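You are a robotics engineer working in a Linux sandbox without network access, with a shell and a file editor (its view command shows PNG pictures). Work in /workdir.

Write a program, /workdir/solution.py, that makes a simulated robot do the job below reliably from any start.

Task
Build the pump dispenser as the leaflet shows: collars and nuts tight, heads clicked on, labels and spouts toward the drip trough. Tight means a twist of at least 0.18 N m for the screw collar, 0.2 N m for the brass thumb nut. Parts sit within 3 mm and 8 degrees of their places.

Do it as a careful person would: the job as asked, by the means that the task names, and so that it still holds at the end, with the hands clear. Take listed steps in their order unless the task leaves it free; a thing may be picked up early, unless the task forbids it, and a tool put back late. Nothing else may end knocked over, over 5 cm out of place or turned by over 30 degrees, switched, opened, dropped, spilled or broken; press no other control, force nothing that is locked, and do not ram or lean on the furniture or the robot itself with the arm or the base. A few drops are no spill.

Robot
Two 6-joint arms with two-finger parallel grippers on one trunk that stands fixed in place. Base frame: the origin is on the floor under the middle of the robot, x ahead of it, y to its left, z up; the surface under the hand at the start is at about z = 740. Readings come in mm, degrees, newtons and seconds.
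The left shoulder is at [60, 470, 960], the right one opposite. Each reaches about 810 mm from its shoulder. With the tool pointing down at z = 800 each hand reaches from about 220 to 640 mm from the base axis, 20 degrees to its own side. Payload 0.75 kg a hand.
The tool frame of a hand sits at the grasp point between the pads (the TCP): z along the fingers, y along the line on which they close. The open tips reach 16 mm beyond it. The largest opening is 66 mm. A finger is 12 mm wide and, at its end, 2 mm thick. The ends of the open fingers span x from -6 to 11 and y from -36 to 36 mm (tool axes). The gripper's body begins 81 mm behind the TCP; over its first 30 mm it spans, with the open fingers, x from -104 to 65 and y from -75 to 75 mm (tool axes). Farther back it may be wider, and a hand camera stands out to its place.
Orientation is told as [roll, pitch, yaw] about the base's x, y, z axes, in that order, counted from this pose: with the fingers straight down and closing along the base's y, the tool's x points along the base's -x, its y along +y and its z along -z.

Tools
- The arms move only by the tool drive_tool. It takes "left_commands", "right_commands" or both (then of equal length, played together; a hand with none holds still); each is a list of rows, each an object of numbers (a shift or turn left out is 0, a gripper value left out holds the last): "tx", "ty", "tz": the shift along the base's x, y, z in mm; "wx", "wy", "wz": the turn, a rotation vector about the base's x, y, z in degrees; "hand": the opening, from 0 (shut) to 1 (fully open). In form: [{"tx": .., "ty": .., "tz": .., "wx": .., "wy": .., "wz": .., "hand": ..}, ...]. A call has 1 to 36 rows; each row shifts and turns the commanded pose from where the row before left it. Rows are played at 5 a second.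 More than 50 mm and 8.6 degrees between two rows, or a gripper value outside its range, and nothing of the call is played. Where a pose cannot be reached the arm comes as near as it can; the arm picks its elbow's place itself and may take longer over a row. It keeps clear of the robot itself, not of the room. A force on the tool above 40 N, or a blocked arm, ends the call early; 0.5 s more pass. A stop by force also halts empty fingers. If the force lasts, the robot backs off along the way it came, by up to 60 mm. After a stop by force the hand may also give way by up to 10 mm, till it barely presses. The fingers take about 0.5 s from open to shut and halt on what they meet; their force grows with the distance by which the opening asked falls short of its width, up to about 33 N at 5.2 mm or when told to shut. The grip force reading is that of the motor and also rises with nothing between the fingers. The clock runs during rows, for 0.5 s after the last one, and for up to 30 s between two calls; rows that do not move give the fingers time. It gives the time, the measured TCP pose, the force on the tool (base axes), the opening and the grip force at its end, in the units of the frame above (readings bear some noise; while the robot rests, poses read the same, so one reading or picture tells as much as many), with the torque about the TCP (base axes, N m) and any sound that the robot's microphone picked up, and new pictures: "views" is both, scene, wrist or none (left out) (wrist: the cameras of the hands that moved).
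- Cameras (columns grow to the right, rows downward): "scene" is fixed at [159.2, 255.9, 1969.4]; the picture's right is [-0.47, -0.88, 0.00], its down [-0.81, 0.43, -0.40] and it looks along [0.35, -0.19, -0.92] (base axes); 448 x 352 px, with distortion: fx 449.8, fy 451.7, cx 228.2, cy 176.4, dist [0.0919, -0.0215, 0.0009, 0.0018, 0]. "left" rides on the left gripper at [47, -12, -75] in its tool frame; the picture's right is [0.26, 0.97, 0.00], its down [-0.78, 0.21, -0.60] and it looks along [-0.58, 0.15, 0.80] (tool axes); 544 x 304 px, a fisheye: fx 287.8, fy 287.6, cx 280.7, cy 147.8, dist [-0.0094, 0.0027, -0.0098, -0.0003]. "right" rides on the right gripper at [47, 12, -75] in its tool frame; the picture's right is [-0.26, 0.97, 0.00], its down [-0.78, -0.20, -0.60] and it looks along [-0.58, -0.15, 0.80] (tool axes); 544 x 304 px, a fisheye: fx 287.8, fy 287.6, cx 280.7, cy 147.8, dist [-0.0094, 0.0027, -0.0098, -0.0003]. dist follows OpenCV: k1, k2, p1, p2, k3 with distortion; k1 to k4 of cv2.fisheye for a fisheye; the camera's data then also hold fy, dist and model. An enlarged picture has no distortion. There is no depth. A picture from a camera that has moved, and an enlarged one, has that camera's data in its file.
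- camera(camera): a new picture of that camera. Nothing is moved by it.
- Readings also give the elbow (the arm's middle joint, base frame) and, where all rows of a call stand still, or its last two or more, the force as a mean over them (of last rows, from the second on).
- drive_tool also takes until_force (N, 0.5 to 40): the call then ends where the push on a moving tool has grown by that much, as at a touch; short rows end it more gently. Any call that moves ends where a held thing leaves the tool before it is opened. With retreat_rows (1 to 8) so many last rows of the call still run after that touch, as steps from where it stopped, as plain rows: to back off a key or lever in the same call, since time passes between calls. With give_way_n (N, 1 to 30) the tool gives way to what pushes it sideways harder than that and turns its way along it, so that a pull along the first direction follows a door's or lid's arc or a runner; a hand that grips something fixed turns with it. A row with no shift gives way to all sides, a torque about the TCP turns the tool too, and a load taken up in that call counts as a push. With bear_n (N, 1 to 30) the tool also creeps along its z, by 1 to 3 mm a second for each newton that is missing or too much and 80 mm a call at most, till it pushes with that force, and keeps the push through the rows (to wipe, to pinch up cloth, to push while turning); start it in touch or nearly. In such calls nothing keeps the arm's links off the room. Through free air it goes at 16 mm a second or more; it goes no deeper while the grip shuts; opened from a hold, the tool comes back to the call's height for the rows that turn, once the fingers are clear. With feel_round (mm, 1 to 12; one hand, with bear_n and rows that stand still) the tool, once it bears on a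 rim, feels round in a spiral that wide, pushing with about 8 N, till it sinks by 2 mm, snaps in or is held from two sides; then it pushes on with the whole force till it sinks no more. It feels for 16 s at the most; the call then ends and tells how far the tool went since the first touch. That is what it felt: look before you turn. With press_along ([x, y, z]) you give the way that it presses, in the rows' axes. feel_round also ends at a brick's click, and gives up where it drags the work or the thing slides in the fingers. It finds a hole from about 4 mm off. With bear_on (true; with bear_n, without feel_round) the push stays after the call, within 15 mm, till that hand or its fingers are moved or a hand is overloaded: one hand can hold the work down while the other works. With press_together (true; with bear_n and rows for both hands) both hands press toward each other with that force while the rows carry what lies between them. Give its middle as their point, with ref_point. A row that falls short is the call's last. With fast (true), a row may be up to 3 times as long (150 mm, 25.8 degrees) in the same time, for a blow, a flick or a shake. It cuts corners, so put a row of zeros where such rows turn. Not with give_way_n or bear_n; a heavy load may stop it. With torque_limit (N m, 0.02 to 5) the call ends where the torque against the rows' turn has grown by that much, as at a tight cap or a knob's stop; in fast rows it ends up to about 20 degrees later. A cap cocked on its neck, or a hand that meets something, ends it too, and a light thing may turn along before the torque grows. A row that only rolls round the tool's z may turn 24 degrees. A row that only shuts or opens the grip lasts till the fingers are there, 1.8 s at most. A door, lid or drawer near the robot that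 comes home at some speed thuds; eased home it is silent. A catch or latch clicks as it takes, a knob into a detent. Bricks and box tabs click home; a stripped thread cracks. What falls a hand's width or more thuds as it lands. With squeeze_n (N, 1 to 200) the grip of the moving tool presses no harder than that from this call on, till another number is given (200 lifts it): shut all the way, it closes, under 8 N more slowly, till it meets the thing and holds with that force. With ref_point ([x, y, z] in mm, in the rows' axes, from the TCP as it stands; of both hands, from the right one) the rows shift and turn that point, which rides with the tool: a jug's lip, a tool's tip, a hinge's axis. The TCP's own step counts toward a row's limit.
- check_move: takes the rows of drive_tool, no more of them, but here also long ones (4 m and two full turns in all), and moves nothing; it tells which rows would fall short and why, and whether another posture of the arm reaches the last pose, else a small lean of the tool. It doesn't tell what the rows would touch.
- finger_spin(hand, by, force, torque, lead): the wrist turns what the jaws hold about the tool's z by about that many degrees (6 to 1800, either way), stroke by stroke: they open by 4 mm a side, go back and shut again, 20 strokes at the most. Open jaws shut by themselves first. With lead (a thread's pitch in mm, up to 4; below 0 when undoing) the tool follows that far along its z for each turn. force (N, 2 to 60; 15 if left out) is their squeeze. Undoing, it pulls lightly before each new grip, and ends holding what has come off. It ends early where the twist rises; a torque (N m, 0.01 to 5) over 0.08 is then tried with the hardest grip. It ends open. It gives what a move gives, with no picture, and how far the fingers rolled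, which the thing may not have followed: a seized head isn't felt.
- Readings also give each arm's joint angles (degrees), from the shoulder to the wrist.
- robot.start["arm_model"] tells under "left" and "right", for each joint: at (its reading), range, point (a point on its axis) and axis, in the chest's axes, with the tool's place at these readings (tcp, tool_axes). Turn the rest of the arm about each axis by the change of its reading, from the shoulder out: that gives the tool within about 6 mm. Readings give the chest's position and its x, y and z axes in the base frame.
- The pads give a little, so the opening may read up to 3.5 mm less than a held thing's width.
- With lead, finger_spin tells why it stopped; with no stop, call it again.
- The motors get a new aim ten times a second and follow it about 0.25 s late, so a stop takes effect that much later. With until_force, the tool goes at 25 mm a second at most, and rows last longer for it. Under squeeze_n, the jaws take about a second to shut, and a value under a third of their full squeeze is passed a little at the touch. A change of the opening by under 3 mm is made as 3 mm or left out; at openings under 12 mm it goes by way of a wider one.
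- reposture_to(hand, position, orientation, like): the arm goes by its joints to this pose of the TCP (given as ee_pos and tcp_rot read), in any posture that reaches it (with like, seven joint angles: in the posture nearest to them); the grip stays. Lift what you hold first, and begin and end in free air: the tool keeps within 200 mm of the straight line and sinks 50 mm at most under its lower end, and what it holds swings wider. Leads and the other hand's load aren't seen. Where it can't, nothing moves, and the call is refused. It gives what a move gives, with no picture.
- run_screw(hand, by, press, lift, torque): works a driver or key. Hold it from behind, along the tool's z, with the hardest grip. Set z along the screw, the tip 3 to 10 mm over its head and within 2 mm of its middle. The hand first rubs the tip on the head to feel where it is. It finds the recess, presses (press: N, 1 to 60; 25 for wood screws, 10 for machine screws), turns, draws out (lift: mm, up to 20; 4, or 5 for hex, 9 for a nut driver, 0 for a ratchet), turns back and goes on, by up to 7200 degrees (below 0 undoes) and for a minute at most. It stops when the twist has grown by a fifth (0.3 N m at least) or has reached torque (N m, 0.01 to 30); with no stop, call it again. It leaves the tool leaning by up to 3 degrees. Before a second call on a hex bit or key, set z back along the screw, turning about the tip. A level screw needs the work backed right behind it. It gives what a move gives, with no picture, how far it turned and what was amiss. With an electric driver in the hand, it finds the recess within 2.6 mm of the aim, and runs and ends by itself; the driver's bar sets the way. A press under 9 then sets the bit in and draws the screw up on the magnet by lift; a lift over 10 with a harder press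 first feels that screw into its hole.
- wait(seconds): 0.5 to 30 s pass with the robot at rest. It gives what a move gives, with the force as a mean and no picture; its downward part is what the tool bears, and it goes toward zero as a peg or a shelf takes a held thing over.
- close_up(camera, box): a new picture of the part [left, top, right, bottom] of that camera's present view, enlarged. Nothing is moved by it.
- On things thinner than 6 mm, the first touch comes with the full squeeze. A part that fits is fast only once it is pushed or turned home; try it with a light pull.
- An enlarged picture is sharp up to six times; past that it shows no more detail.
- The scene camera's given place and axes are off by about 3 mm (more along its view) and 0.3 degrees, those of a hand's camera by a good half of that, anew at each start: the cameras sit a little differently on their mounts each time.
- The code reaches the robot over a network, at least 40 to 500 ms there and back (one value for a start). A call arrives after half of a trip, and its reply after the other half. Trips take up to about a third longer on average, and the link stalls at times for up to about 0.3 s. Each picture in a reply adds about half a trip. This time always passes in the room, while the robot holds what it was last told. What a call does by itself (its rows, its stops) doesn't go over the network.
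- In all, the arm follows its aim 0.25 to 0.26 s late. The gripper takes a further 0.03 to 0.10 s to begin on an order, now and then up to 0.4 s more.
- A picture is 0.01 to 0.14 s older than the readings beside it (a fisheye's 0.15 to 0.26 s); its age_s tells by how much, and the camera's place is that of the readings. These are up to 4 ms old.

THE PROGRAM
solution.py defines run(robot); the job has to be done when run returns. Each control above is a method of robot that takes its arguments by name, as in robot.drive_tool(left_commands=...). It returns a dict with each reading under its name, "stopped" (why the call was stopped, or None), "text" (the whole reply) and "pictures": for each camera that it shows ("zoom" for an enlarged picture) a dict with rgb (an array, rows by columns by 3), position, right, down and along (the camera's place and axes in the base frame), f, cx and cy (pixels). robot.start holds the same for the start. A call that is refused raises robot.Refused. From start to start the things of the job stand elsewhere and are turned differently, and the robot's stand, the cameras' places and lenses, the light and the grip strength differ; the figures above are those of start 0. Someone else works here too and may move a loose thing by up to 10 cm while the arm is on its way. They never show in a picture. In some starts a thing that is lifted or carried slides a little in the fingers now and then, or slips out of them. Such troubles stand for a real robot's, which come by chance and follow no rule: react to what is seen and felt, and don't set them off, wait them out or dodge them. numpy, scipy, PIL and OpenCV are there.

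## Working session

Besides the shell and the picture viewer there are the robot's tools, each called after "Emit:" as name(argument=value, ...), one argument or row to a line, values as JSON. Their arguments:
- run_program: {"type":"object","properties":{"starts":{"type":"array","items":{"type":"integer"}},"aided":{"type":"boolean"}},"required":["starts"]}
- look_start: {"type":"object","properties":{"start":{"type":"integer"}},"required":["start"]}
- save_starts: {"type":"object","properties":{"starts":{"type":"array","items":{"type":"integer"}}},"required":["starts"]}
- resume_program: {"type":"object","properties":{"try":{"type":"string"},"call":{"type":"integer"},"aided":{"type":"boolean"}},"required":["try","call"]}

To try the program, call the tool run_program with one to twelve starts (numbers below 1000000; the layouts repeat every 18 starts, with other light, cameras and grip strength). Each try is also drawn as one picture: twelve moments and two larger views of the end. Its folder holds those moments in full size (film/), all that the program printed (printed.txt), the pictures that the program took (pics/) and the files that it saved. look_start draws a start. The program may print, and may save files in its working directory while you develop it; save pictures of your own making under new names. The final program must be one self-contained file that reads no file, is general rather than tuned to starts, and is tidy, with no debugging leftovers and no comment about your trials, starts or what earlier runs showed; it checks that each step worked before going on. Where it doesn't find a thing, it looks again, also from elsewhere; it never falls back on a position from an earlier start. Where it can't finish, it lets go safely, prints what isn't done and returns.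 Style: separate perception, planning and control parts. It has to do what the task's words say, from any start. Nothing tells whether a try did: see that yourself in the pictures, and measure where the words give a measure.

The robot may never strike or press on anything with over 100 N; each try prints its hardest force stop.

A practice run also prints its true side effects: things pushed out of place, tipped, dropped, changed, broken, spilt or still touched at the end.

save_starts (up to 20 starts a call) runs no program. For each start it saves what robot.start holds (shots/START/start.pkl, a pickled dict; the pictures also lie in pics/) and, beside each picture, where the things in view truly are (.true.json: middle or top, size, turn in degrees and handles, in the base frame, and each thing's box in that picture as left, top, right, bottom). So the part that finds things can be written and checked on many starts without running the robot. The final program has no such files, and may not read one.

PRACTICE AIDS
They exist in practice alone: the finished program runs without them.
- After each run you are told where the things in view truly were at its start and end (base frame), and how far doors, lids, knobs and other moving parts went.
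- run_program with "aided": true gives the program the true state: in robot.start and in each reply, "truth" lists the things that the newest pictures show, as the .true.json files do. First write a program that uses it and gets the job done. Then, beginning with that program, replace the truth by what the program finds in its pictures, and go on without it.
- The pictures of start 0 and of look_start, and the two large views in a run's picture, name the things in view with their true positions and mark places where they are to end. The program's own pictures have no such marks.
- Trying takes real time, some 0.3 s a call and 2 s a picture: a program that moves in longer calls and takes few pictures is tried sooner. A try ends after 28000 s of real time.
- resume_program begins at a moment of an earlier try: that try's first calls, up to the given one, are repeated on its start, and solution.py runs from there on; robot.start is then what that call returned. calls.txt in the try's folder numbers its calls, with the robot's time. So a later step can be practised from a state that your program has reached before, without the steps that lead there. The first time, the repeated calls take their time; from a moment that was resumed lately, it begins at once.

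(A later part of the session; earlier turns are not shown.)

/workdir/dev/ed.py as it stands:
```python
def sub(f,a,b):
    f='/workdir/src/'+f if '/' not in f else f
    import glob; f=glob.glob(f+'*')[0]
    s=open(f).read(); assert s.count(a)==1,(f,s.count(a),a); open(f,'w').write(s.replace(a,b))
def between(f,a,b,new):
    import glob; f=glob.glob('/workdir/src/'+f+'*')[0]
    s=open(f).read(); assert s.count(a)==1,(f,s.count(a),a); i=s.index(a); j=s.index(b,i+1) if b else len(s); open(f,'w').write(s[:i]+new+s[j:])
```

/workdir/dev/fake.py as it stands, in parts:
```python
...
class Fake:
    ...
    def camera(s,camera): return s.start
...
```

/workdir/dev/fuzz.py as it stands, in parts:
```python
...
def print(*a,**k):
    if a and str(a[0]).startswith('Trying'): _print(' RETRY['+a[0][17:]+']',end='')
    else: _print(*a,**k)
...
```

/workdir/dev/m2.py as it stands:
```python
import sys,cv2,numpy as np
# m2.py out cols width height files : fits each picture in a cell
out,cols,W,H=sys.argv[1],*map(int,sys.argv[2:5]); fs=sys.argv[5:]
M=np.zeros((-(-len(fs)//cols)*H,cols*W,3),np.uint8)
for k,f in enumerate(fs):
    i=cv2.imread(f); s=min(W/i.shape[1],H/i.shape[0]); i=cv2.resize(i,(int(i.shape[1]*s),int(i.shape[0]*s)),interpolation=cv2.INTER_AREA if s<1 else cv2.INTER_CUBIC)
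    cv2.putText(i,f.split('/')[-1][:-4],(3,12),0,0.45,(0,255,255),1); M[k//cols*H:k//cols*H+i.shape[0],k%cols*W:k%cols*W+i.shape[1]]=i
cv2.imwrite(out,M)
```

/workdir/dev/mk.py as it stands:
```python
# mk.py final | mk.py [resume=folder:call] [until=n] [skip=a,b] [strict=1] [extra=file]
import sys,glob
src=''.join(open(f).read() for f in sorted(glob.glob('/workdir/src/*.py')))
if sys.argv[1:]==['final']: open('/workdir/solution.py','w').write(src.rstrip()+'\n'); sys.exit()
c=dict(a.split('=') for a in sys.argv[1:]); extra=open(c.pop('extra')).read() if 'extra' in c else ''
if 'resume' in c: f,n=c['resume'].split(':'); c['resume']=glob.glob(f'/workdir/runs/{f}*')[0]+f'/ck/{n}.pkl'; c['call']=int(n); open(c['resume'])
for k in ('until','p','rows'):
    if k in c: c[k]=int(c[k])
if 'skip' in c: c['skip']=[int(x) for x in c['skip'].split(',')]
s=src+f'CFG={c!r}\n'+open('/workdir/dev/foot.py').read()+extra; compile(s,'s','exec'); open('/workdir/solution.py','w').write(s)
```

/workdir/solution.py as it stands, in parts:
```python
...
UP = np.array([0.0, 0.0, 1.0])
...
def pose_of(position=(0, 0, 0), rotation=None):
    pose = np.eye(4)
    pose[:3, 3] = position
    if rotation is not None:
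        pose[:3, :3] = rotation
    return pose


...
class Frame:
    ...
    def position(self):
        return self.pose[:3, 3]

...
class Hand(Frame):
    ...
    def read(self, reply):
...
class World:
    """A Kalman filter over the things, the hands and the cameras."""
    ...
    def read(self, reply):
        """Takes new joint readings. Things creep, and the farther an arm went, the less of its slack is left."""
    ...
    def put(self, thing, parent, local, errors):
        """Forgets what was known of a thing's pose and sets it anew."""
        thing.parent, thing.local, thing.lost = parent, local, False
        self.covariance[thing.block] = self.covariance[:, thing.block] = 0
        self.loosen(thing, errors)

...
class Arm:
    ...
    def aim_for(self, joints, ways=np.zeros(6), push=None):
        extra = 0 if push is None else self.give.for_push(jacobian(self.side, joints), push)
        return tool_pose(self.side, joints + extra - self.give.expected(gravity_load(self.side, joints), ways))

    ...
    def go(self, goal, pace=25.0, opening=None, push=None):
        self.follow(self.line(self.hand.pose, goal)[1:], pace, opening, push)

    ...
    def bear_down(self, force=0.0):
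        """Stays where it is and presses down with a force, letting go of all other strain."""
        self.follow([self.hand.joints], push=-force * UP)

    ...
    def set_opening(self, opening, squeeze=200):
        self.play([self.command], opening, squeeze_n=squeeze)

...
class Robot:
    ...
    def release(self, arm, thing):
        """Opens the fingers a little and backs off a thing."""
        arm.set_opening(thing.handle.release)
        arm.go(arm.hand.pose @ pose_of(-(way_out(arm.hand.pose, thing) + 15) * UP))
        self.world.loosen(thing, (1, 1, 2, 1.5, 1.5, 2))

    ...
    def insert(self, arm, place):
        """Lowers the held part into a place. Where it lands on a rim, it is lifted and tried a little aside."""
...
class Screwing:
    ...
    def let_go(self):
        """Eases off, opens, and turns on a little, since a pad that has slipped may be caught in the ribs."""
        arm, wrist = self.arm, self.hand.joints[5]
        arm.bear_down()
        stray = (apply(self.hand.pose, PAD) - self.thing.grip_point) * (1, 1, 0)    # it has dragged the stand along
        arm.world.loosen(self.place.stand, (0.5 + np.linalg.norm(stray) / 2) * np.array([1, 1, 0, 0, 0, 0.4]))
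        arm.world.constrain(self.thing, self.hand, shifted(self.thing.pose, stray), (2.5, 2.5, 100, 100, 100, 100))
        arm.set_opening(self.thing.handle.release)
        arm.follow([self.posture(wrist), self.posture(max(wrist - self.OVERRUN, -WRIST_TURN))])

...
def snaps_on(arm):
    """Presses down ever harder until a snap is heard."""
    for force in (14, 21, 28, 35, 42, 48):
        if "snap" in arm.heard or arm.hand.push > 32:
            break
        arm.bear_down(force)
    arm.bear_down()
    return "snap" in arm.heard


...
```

```bash
cd /workdir && cp keep/solution_v17_final.py solution.py; grep -n "def head_shape" -A12 src/b_parts.py; grep -n "def way_out" -A8 src/*.py; grep -n "class Hand" -A60 src/d_world.py
```

```text
91:def head_shape():
92-    shape = Shape(dark=True)
93-    shape.cylinder(0, 0, 0, 21.2, 11.4)
94-    shape.rod((-10.4, 0, 18.1), (-39.7, 0, 18.1), 3.8)
95-    shape.rod((-39.7, 0, 18.1), (-46.2, 0, 10.8), 3.8)
96-    return shape
97-
98-
99-def rack_shape():
100-    shape = Shape()
101-    shape.box(0, 0, 0, 7, 28, 85)
102-    for y in SLEEVE_YS:
103-        shape.cylinder(0, y, 7, SLEEVE_TOP, 13)
src/f_plan.py:166:def way_out(tool, thing):
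src/f_plan.py-167-    """How far the tool has to back off along the fingers until they are above a thing."""
src/f_plan.py-168-    return (thing.skin[:, 2].max() - apply(tool, (4, 0, TIP_Z))[2]) / max(-tool[2, 2], 0.6)
src/f_plan.py-169-
src/f_plan.py-170-
src/f_plan.py-171-def clearance(tool, opening, points, stroke=0.0):
src/f_plan.py-172-    return hand_distance(apply(inverse(tool), points), opening, stroke)
src/f_plan.py-173-
src/f_plan.py-174-
66:class Hand(Frame):
67-    """The true tool pose: the joint readings, plus offsets and flex, plus passing slack in the base's axes."""
68-
69-    OFFSETS = (1.2, 0.7, 0.9, 3.0, 2.5, 2.5)
70-    FLEX = (0.01, 1.5, 1.5, 6.0, 6.0, 0.01)
71-    SLACK = np.array([1.5, 1.5, 1.5, 0.5, 0.5, 0.5])
72-
73-    def __init__(self, world, side, start):
74-        super().__init__(world, None, np.eye(4), self.SLACK)
75-        self.side, self.held = side, None
76-        self.failures = []      # postures in which a move or a grasp went wrong
77-        self.calibration, self.joint_block = np.zeros(12), world.allocate(self.OFFSETS + self.FLEX)
78-        self.read(start)
79-        mount = inverse(self.reading) @ View(start["pictures"][side]).pose
80-        self.camera = Frame(world, self, mount, (1.3, 1.3, 1.3, 0.15, 0.15, 0.15))
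81-
82-    def read(self, reply):
83-        rotation = Rotation.from_euler("xyz", reply[self.side + "_tcp_rot"], degrees=True).as_matrix()
84-        self.reading = pose_of(reply[self.side + "_ee_pos"], rotation @ TOOL_DOWN)
85-        self.opening = reply[self.side + "_width"]
86-        self.push = reply[self.side + "_ft_force"][2]
87-        self.twist = -self.reading[:3, 2] @ reply[self.side + "_torque"]
88-        rounded = np.delete(reply[self.side + "_joint angles"], 2).astype(float)
89-        slopes = jacobian(self.side, rounded)
90-        miss = twist_between(tool_pose(self.side, rounded), self.reading)
91-        self.joints = rounded + np.linalg.solve(slopes.T @ slopes + np.eye(6), slopes.T @ miss)
92-        self.load = gravity_load(self.side, self.joints)
93-        self.locate()
94-
95-    def locate(self):
96-        self.true_joints = self.joints + self.calibration[:6] + self.calibration[6:] * self.load
97-        self.flange = tool_pose(self.side, self.true_joints)
98-
99-    @property
100-    def pose(self):
101-        return pose_of(self.flange[:3, 3] + self.local[:3, 3], self.local[:3, :3] @ self.flange[:3, :3])
102-
103-    def readings_for(self, pose):
104-        """The joint readings at which the tool truly has that pose."""
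105-        flange = pose_of(pose[:3, 3] - self.local[:3, 3], self.local[:3, :3].T @ pose[:3, :3])
106-        joints = joints_for(self.side, flange) - self.calibration[:6]
107-        return joints - self.calibration[6:] * gravity_load(self.side, joints)
108-
109-    def add_slopes(self, slopes, pivot, sign):
110-        slopes[:, self.block] += sign * lever(pose_of(self.position), pivot)
111-        columns = jacobian(self.side, self.true_joints, pivot)
112-        slopes[:, self.joint_block] += sign * np.c_[columns, columns * self.load]
113-
114-    def correct(self, change):
115-        super().correct(change)
116-        self.calibration += change[self.joint_block]
117-        self.locate()
118-
119-
120-class World:
121-    """A Kalman filter over the things, the hands and the cameras."""
122-
123-    def __init__(self, start):
124-        self.covariance, self.frames, self.things = np.zeros((0, 0)), [], []
125-        self.hands = {side: Hand(self, side, start) for side in SIDES}
126-        self.overview = View(start["pictures"]["scene"])
```

```bash
cd /workdir && python - <<'E'
import sys; sys.path.insert(0,'dev')
from ed import *
sub('h','''        """Opens the fingers a little and backs off a thing."""
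''','''        """Slackens the grip so that the fingers do not spring apart, opens them a little and backs off a thing."""
        if arm.shut:
            arm.set_opening(0, squeeze=4)
''')
E
python dev/mk.py final; cat >> solution.py <<'E'


def run(robot):
    start = dict(robot.start)
    start["pictures"] = {c: robot.camera(camera=c)["pictures"][c] for c in ("scene", "left", "right")}
    world = World(start)
    arm = Arm(robot, world, "left")
    arm.command, arm.shut = arm.aim_for(arm.hand.joints), True
    call = arm.call
    def loud(control, **a):
        r = call(control, **a)
        print(r["left_ee_pos"], r["left_tcp_rot"], r["left_ft_force"], r["left_width"], r["left_gripper_force"], r.get("heard"), r["stopped"])
        robot.camera(camera="left")
        return r
    arm.call = loud
    print(start["left_ee_pos"], start["left_tcp_rot"], start["left_ft_force"], start["left_joint angles"])
    print(snaps_on(arm))
    arm.set_opening(0, 4)
    arm.set_opening(32)
    try:
        arm.go(arm.hand.pose @ pose_of(-35 * UP))
    finally:
        raise SystemError("probe only")
E
cp solution.py dev/probe177.py
```

```text
(no output)
```

Emit:
resume_program(
  try="064_start177",
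  call=903,
  aided=true,
)

```text
start 177: the program crashed; ended at 1672 s after 19 calls; force stops 0; side effects: ds head1 is still touched; picture: runs/070_start177/film.png
truly, at the start (base frame, mm): dispenser stand middle [580.0, 83.0, 812.0], turned -90.0 degrees; drip trough middle [462.0, 54.0, 749.0], turned -106.0 degrees; shampoo flask middle [381.0, 250.0, 793.0], turned -71.0 degrees; dip tube middle [558.0, 380.0, 821.0], turned -98.0 degrees; conditioner flask middle [431.0, 319.0, 793.0], turned -101.0 degrees; dip tube middle [550.0, 320.0, 821.0], turned -98.0 degrees; body wash flask middle [400.0, 429.0, 793.0], turned -85.0 degrees; dip tube middle [541.0, 261.0, 821.0], turned -98.0 degrees; locking bar middle [714.0, -240.0, 762.0], turned -67.0 degrees; screw collar middle [330.0, -43.0, 748.0], turned -84.0 degrees; pump head middle [526.0, -157.0, 751.0], turned -81.0 degrees; screw collar middle [362.0, -136.0, 748.0], turned -110.0 degrees; pump head middle [435.0, -146.0, 751.0], turned -63.0 degrees; screw collar middle [434.0, -264.0, 748.0], turned -119.0 degrees; pump head middle [572.0, -216.0, 751.0], turned -77.0 degrees; brass thumb nut middle [580.0, -323.0, 747.0], turned -115.0 degrees
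truly, at the end (base frame, mm): dispenser stand middle [368.0, 153.0, 812.0], turned -81.0 degrees; drip trough middle [334.0, 148.0, 759.0], turned -81.0 degrees; shampoo flask middle [378.0, 223.0, 804.0], turned -81.0 degrees; dip tube middle [377.0, 223.0, 829.0], turned -121.0 degrees; conditioner flask middle [388.0, 156.0, 803.0], turned -83.0 degrees; dip tube middle [388.0, 157.0, 829.0], turned 112.0 degrees; body wash flask middle [399.0, 91.0, 803.0], turned -83.0 degrees; dip tube middle [398.0, 91.0, 829.0], turned -114.0 degrees; locking bar middle [389.0, 157.0, 866.0], turned 99.0 degrees; screw collar middle [378.0, 224.0, 854.0], turned 1.0 degrees; pump head middle [266.0, 23.0, 751.0], turned -36.0 degrees; screw collar middle [399.0, 91.0, 853.0], turned -25.0 degrees; pump head middle [359.0, 234.0, 901.0], turned -106.0 degrees; screw collar middle [388.0, 156.0, 853.0], turned -87.0 degrees; pump head middle [298.0, -35.0, 751.0], turned -77.0 degrees; brass thumb nut middle [406.0, 46.0, 878.0], turned 73.0 degrees
[378.2, 218.2, 916.8] [0.8, 0.3, -171.4] [-4.6, 3.2, 8.5] [38.2, 13.6, 0.0, 100.1, 0.3, 65.4, -133.4]
[379.3, 219.0, 911.0] [0.3, 0.2, -171.5] [3.6, -2.7, 15.7] 22.2 33.5 None None
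[377.2, 221.7, 899.9] [-0.8, -0.6, -171.6] [4.8, -3.6, 15.7] 20.3 33.4 None None
[374.7, 222.6, 886.6] [-1.6, -1.7, -171.5] [1.8, -3.4, 15.3] 16.0 32.8 None None
[375.1, 222.2, 886.1] [-1.5, -1.5, -171.6] [-1.7, -0.1, 39.0] 16.0 33.2 None None
[374.9, 222.3, 886.7] [-1.5, -1.5, -171.6] [-5.3, 3.2, 7.2] 16.0 32.9 None None
False
[375.1, 222.0, 886.9] [-1.5, -1.6, -171.5] [-5.2, 2.7, 7.3] 16.8 5.4 None None
[376.1, 227.0, 886.8] [-2.2, -1.7, -171.3] [-0.5, 2.6, 0.7] 31.2 0.1 None None
[376.1, 227.7, 912.8] [-3.1, -2.4, -171.2] [1.4, -1.5, -3.0] 32.0 0.0 None None
Traceback (most recent call last):
  File "solution.py", line 2716, in run
    raise SystemError("probe only")
SystemError: probe only
```

```bash
cd /workdir && cp keep/solution_v17_final.py solution.py; ls runs/070_start177/pics | grep png | tail -20
```

```text
970_scene.png
971_left.png
972_right.png
974_left.png
976_left.png
978_left.png
980_left.png
982_left.png
984_left.png
986_left.png
988_left.png
```

```bash
cd /workdir && rm -f view/a.png && python dev/m2.py view/a.png 3 544 304 runs/070_start177/pics/{971,974,976,978,986,988}_left.png; grep -A12 "FINISH head" runs/063_start1*/log.txt | grep "touch" | cut -c1-140 | sed -n 1,60p
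```

```text
runs/063_start152/log.txt- 929  2010   move l 2 touch err [-0.6  0.6 -1.3  0.2  0.2 -0. ] [1.5, 0.8, 10.0] tw -0.08
runs/063_start152/log.txt- 930  2011   move l 5 touch err [-0.4  0.3 -4.6  0.3  0.5 -0. ] [1.6, -0.6, 11.9] tw -0.04
runs/063_start152/log.txt- 931  2013   move l 1 touch err [ 0.4 -0.2  0.3 -0.  -0.1  0.3] [3.5, -0.6, -0.2] tw -0.05
runs/063_start152/log.txt- 953  2052   move l 2 touch err [-1.1  0.9 -1.7  0.2  0.2  0.3] [-2.5, 1.0, 8.9] tw -0.08
runs/063_start152/log.txt- 954  2053   move l 1 touch err [-0.   0.1 -1.2  0.2  0.   0.2] [1.4, -1.1, 16.4] tw -0.01
runs/063_start152/log.txt- 955  2055   move l 1 touch err [ 0.4  0.1 -1.   0.1 -0.1  0.1] [5.1, -3.5, 22.4] tw 0.00
runs/063_start152/log.txt- 956  2056   move l 4 touch err [-1.5  0.3 -3.8  0.3  0.5  0.3] [-2.5, 0.9, 23.6] tw 0.04
runs/063_start152/log.txt- 957  2058   move l 0 touch err [-0.4 -0.2  0.1  0.   0.1  0.2] [-3.5, 1.1, -1.9] tw -0.07
runs/063_start152/log.txt- 981  2100   move l 1 touch err [-0.3  0.8 -1.1  0.3  0.  -0.1] [3.3, -1.5, 10.0] tw -0.03
runs/063_start152/log.txt- 982  2102   move l 2 touch err [-0.3 -0.  -2.  -0.  -0.2 -0.1] [6.7, -6.9, 17.3] tw 0.09
runs/063_start152/log.txt- 983  2103   move l 4 touch err [-0.2  0.4 -4.4  0.4  0.2 -0.3] [6.8, -7.7, 21.3] tw 0.07
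runs/063_start152/log.txt- 984  2105   move l 1 touch err [ 0.1 -0.5 -0.  -0.1 -0.  -0. ] [1.3, -1.2, 1.7] tw -0.00
runs/063_start153/log.txt- 981  1602   move l 2 touch err [-0.6  1.4 -1.5  0.5 -0.1 -0.4] [3.6, -1.7, 10.7] tw -0.02
runs/063_start153/log.txt- 982  1603   move l 1 touch err [ 0.   0.2 -1.3  0.4 -0.1 -0.5] [3.7, -2.0, 16.3] tw 0.04
runs/063_start153/log.txt- 983  1604   move l 1 touch err [-0.5  0.  -0.9  0.6 -0.1 -0.6] [2.7, -2.4, 20.8] tw 0.07
runs/063_start153/log.txt- 984  1605   move l 5 touch err [-1.3  1.1 -4.6  0.8  0.3 -0.6] [4.4, -3.5, 23.9] tw 0.01
runs/063_start153/log.txt- 985  1607   move l 1 touch err [-0.3 -0.2  1.1 -0.   0.1  0. ] [-3.8, 0.0, -2.7] tw -0.05
runs/063_start153/log.txt-1015  1646   move l 2 touch err [-0.5  1.7 -1.2  0.5 -0.  -0.2] [1.0, -1.9, 8.2] tw -0.06
runs/063_start153/log.txt-1016  1647   move l 2 touch err [ 0.   0.5 -2.3  0.3 -0.1 -0.2] [5.4, -3.6, 14.2] tw -0.01
runs/063_start153/log.txt-1017  1648   move l 4 touch err [-0.2 -0.5 -4.3  0.5 -0.1 -0.4] [4.0, -2.8, 18.6] tw -0.09
runs/063_start153/log.txt-1018  1649   move l 1 touch err [ 0.6 -0.3  0.2 -0.1 -0.2  0. ] [5.0, -2.9, 1.6] tw 0.04
runs/063_start153/log.txt-1038  1676   move l 2 touch err [-0.6  0.4 -1.5  0.4 -0.2 -0.2] [6.5, -3.6, 12.5] tw -0.01
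runs/063_start153/log.txt-1039  1678   move l 1 touch err [-0.   0.2 -0.9  0.5 -0.3 -0.3] [3.7, -3.7, 16.3] tw -0.03
runs/063_start153/log.txt-1040  1679   move l 5 touch err [-1.2  1.1 -4.8  1.2  0.1 -0.5] [2.6, -3.7, 19.2] tw -0.08
runs/063_start153/log.txt-1041  1680   move l 0 touch err [ 0.1 -0.3  0.2  0.1 -0.1  0.1] [7.5, -3.8, 2.1] tw -0.04
runs/063_start154/log.txt- 893  1685   move l 3 touch err [-1.6 -1.6 -1.5 -0.5  0.4  0.2] [1.8, 0.0, 9.9] tw 0.02
runs/063_start154/log.txt- 894  1686   move l 5 touch err [-1.   0.8 -5.5 -0.5  0.7  0.5] [7.0, -1.6, 12.6] tw 0.08
runs/063_start154/log.txt- 895  1687   move l 1 touch err [ 0.2  0.8  0.2  0.2 -0.1 -0. ] [-3.9, 2.2, -0.7] tw -0.07
runs/063_start154/log.txt- 923  1731   move l 3 touch err [-1.7 -0.9 -2.  -0.5  0.4  0.2] [3.6, -1.0, 10.2] tw 0.04
runs/063_start154/log.txt- 924  1732   move l 4 touch err [-0.9  1.5 -3.7 -0.4  0.4  0.4] [3.9, -0.3, 15.0] tw -0.07
runs/063_start154/log.txt- 925  1733   move l 5 touch err [-0.7  0.7 -5.2 -0.5  0.6  0.6] [3.0, 0.0, 21.4] tw 0.03
runs/063_start154/log.txt- 926  1735   move l 0 touch err [ 0.4 -0.2  0.2 -0.  -0.1  0. ] [0.9, -1.0, 1.4] tw -0.02
runs/063_start154/log.txt- 972  1799   move l 3 touch err [-1.8 -0.8 -2.2 -0.7  0.9  0.4] [1.2, -0.1, 8.7] tw 0.08
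runs/063_start154/log.txt- 973  1800   move l 2 touch err [-0.   1.1 -2.6 -1.   0.9  0.7] [4.8, -0.8, 16.3] tw 0.06
runs/063_start154/log.txt- 974  1802   move l 5 touch err [-0.5  0.7 -5.  -0.7  1.   0.8] [6.6, -2.2, 21.0] tw 0.12
runs/063_start154/log.txt- 975  1803   move l 0 touch err [ 0.1  0.2  0.1  0.1 -0.1 -0.1] [-3.1, 3.9, -1.3] tw -0.03
runs/063_start156/log.txt- 911  1646   move l 2 touch err [-1.   0.7 -1.3  0.1  0.4  0. ] [1.3, -1.0, 8.6] tw 0.08
runs/063_start156/log.txt- 912  1647   move l 2 touch err [ 0.1  0.2 -1.7  0.1  0.2  0. ] [2.5, -0.9, 16.6] tw 0.02
runs/063_start156/log.txt- 913  1649   move l 5 touch err [-0.7  0.5 -4.5  0.2  0.4  0. ] [1.3, -2.1, 16.8] tw 0.10
runs/063_start156/log.txt- 914  1650   move l 1 touch err [ 1.  -0.5  0.1 -0.2 -0.2  0. ] [2.8, -1.1, 3.2] tw 0.08
runs/063_start156/log.txt- 952  1703   move l 2 touch err [-1.   1.1 -1.8  0.3  0.1 -0. ] [2.8, -1.9, 8.1] tw -0.00
runs/063_start156/log.txt- 953  1704   move l 2 touch err [ 0.1  0.2 -1.8  0.1  0.1  0.1] [2.6, -2.0, 13.7] tw -0.10
runs/063_start156/log.txt- 954  1706   move l 4 touch err [-0.8  0.2 -4.2  0.1  0.5  0.1] [1.9, -1.0, 17.4] tw -0.08
runs/063_start156/log.txt- 955  1707   move l 0 touch err [-0.1  0.3  0.2  0.1  0.  -0. ] [-1.8, 1.4, -2.0] tw -0.03
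runs/063_start156/log.txt- 986  1750   move l 2 touch err [-1.2  0.1 -1.4 -0.   0.3  0.1] [1.0, -0.5, 8.5] tw 0.01
runs/063_start156/log.txt- 987  1752   move l 2 touch err [-1.   0.6 -1.7  0.2  0.2 -0.1] [1.9, 1.4, 14.0] tw -0.03
runs/063_start156/log.txt- 988  1753   move l 5 touch err [-0.7  0.9 -4.7  0.4  0.7  0.1] [-1.4, 1.2, 18.6] tw -0.00
runs/063_start156/log.txt- 989  1754   move l 1 touch err [ 0.4 -0.2  1.   0.1  0.1  0. ] [-8.2, 6.8, -4.2] tw -0.01
runs/063_start161/log.txt- 867  1624   move l 1 touch err [-0.8  0.7 -1.   0.1  0.2  0.1] [0.7, -0.8, 9.0] tw 0.06
runs/063_start161/log.txt- 868  1625   move l 2 touch err [ 0.1  0.4 -1.8  0.1  0.1  0. ] [1.3, -0.9, 15.9] tw -0.01
runs/063_start161/log.txt- 869  1627   move l 5 touch err [-1.3  0.2 -4.4  0.2  0.5 -0. ] [5.2, -2.4, 20.1] tw 0.05
runs/063_start161/log.txt- 870  1628   move l 1 touch err [ 0.1 -0.3  1.  -0.   0.1  0. ] [-1.9, 0.9, -1.0] tw 0.01
runs/063_start161/log.txt- 892  1662   move l 2 touch err [-0.7  0.2 -1.6  0.1  0.2 -0. ] [2.6, -1.1, 9.1] tw 0.06
runs/063_start161/log.txt- 893  1663   move l 2 touch err [ 0.   0.6 -1.8  0.1  0.1  0. ] [0.9, -0.3, 13.8] tw -0.01
runs/063_start161/log.txt- 894  1664   move l 4 touch err [-1.4  0.5 -4.1  0.2  0.4  0. ] [6.0, -3.8, 18.8] tw -0.02
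runs/063_start161/log.txt- 895  1666   move l 0 touch err [-0.4  0.1  0.3  0.   0.  -0. ] [0.4, -0.6, -0.1] tw 0.02
runs/063_start161/log.txt- 918  1702   move l 2 touch err [-0.3  0.3 -2.4 -0.  -0.  -0. ] [3.7, -2.5, 10.1] tw -0.07
runs/063_start161/log.txt- 919  1704   move l 5 touch err [-1.3  0.8 -4.9  0.1  0.3  0. ] [1.3, -1.1, 14.1] tw 0.02
runs/063_start161/log.txt- 920  1705   move l 0 touch err [ 0.2  0.   0.2 -0.  -0.   0. ] [-3.0, 3.8, -0.6] tw -0.07
runs/063_start162/log.txt- 951  1967   move l 2 touch err [-0.4  0.8 -1.4  0.2  0.  -0.1] [0.1, -1.2, 7.1] tw -0.07
```

View /workdir/view/a.png

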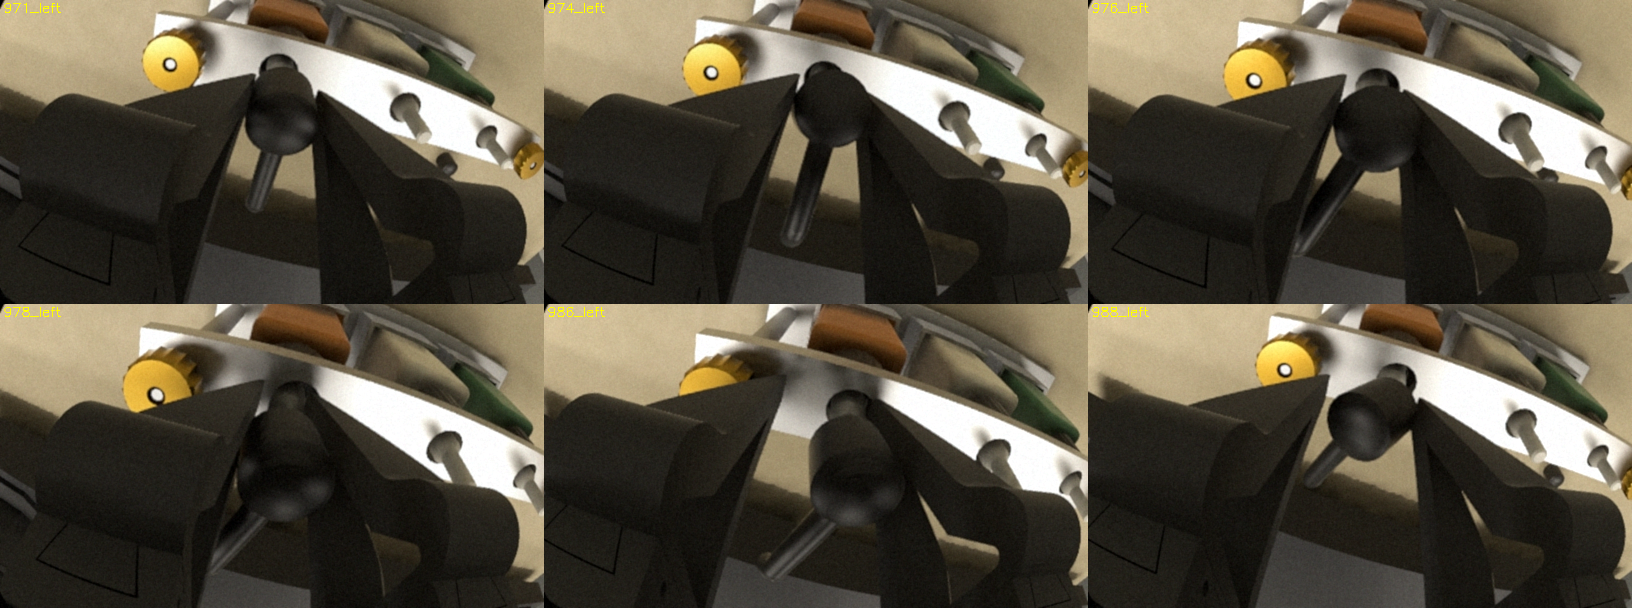

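```bash
cd /workdir && python - <<'E'
import sys; sys.path.insert(0,'dev')
from ed import *
sub('i','''    """Presses down ever harder until a snap is heard."""
    for force in (14, 21, 28, 35, 42, 48):
        if "snap" in arm.heard or arm.hand.push > 32:
''','''    """Presses down ever harder until a snap is heard, or the fingers slide down without one."""
    lowest = arm.hand.position[2] - 10
    for force in (14, 21, 28, 35, 42, 48):
        if "snap" in arm.heard or arm.hand.push > 32 or arm.hand.position[2] < lowest:
''')
E
python dev/mk.py final; python - <<'E'
s=open('/workdir/dev/probe177.py').read()
open('/workdir/solution.py','a').write('\n\n'+s[s.rindex('def run(robot)'):])
E
```

```text
(no output)
```

Emit:
resume_program(
  try="064_start177",
  call=903,
  aided=true,
)

```text
start 177: the program crashed; ended at 1670 s after 17 calls; force stops 0; side effects: ds head1 is still touched; picture: runs/071_start177/film.png
truly, at the start (base frame, mm): dispenser stand middle [580.0, 83.0, 812.0], turned -90.0 degrees; drip trough middle [462.0, 54.0, 749.0], turned -106.0 degrees; shampoo flask middle [381.0, 250.0, 793.0], turned -71.0 degrees; dip tube middle [558.0, 380.0, 821.0], turned -98.0 degrees; conditioner flask middle [431.0, 319.0, 793.0], turned -101.0 degrees; dip tube middle [550.0, 320.0, 821.0], turned -98.0 degrees; body wash flask middle [400.0, 429.0, 793.0], turned -85.0 degrees; dip tube middle [541.0, 261.0, 821.0], turned -98.0 degrees; locking bar middle [714.0, -240.0, 762.0], turned -67.0 degrees; screw collar middle [330.0, -43.0, 748.0], turned -84.0 degrees; pump head middle [526.0, -157.0, 751.0], turned -81.0 degrees; screw collar middle [362.0, -136.0, 748.0], turned -110.0 degrees; pump head middle [435.0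, -146.0, 751.0], turned -63.0 degrees; screw collar middle [434.0, -264.0, 748.0], turned -119.0 degrees; pump head middle [572.0, -216.0, 751.0], turned -77.0 degrees; brass thumb nut middle [580.0, -323.0, 747.0], turned -115.0 degrees
truly, at the end (base frame, mm): dispenser stand middle [367.0, 153.0, 812.0], turned -81.0 degrees; drip trough middle [334.0, 149.0, 759.0], turned -81.0 degrees; shampoo flask middle [378.0, 222.0, 803.0], turned -81.0 degrees; conditioner flask middle [388.0, 156.0, 803.0], turned -83.0 degrees; dip tube middle [388.0, 157.0, 829.0], turned 112.0 degrees; body wash flask middle [399.0, 91.0, 803.0], turned -83.0 degrees; dip tube middle [398.0, 92.0, 829.0], turned -114.0 degrees; locking bar middle [388.0, 157.0, 866.0], turned 99.0 degrees; screw collar middle [378.0, 222.0, 853.0], turned 1.0 degrees; pump head middle [266.0, 23.0, 751.0], turned -36.0 degrees; screw collar middle [399.0, 91.0, 853.0], turned -25.0 degrees; pump head middle [371.0, 227.0, 914.0], turned -96.0 degrees; screw collar middle [388.0, 156.0, 853.0], turned -87.0 degrees; pump head middle [298.0, -35.0, 751.0], turned -77.0 degrees; brass thumb nut middle [406.0, 46.0, 878.0], turned 73.0 degrees; brass thumb nut middle [370.0, 267.0, 878.0], turned 92.0 degrees
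[378.2, 218.2, 916.8] [0.8, 0.3, -171.4] [-4.6, 3.2, 8.5] [38.2, 13.6, 0.0, 100.1, 0.3, 65.4, -133.4]
[378.7, 219.6, 909.3] [0.2, 0.1, -171.4] [2.8, -2.2, 13.7] 22.2 32.7 None None
[380.2, 220.0, 907.1] [0.3, 0.3, -171.4] [3.2, -2.5, 21.5] 21.8 33.5 None None
[379.7, 221.0, 898.8] [-0.1, -0.2, -171.4] [5.8, -5.5, 24.4] 20.3 33.2 None None
[380.1, 220.9, 899.0] [-0.1, -0.1, -171.4] [-3.2, 0.3, 7.3] 20.3 32.3 None None
False
[379.7, 221.0, 896.3] [-0.3, -0.4, -171.4] [-0.8, 0.3, 2.3] 19.5 1.0 None None
[379.6, 221.6, 896.3] [-0.5, -0.4, -171.6] [-0.8, 1.2, -0.6] 32.0 0.0 None None
[377.9, 223.3, 922.7] [-1.3, -1.2, -171.5] [-0.2, -1.1, -4.2] 32.0 0.1 None None
Traceback (most recent call last):
  File "solution.py", line 2717, in run
    raise SystemError("probe only")
SystemError: probe only
```

```bash
cd /workdir && cp keep/solution_v17_final.py solution.py; rm -f view/a.png; python dev/m2.py view/a.png 3 544 304 $(ls runs/071_start177/pics/*_left.png | tail -6)
```

```text
(no output)
```

View /workdir/view/a.png

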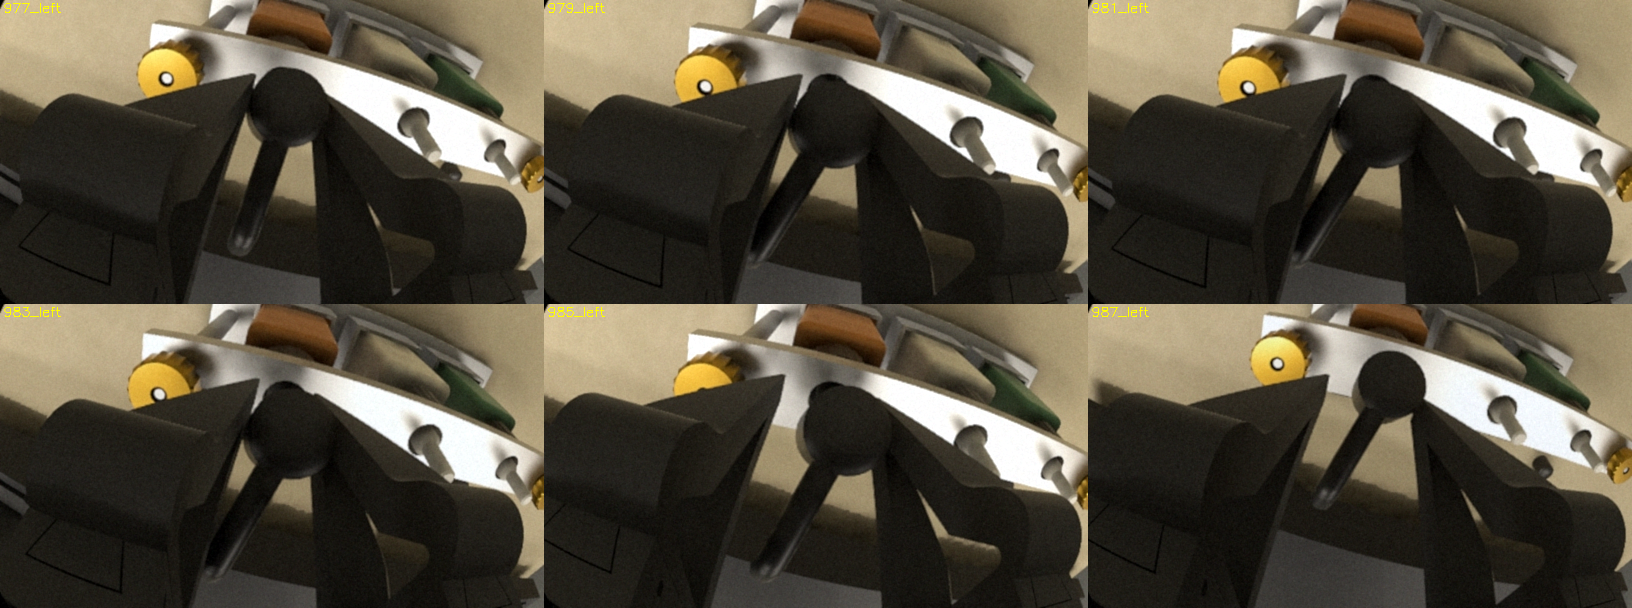

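```bash
cd /workdir && cp keep/src_v17/*.py src/ && python - <<'E'
import sys; sys.path.insert(0,'dev')
from ed import *
sub('i','''    arm.bear_down()
    arm.world.put(place.thing''','''    arm.bear_down()
    arm.set_opening(0, squeeze=4)       # from a hard grip, the fingers would spring open against the pockets
    arm.world.put(place.thing''')
E
python dev/mk.py final && awk 'length>120' solution.py | wc -l && diff solution.py keep/solution_v17_final.py; cp solution.py keep/solution_v18_final.py; cp -r src keep/src_v18
rm -rf runs/064_*/pics; du -sh runs
```

```text
0
2461d2460
<     arm.set_opening(0, squeeze=4)       # from a hard grip, the fingers would spring open against the pockets
325M	runs
```

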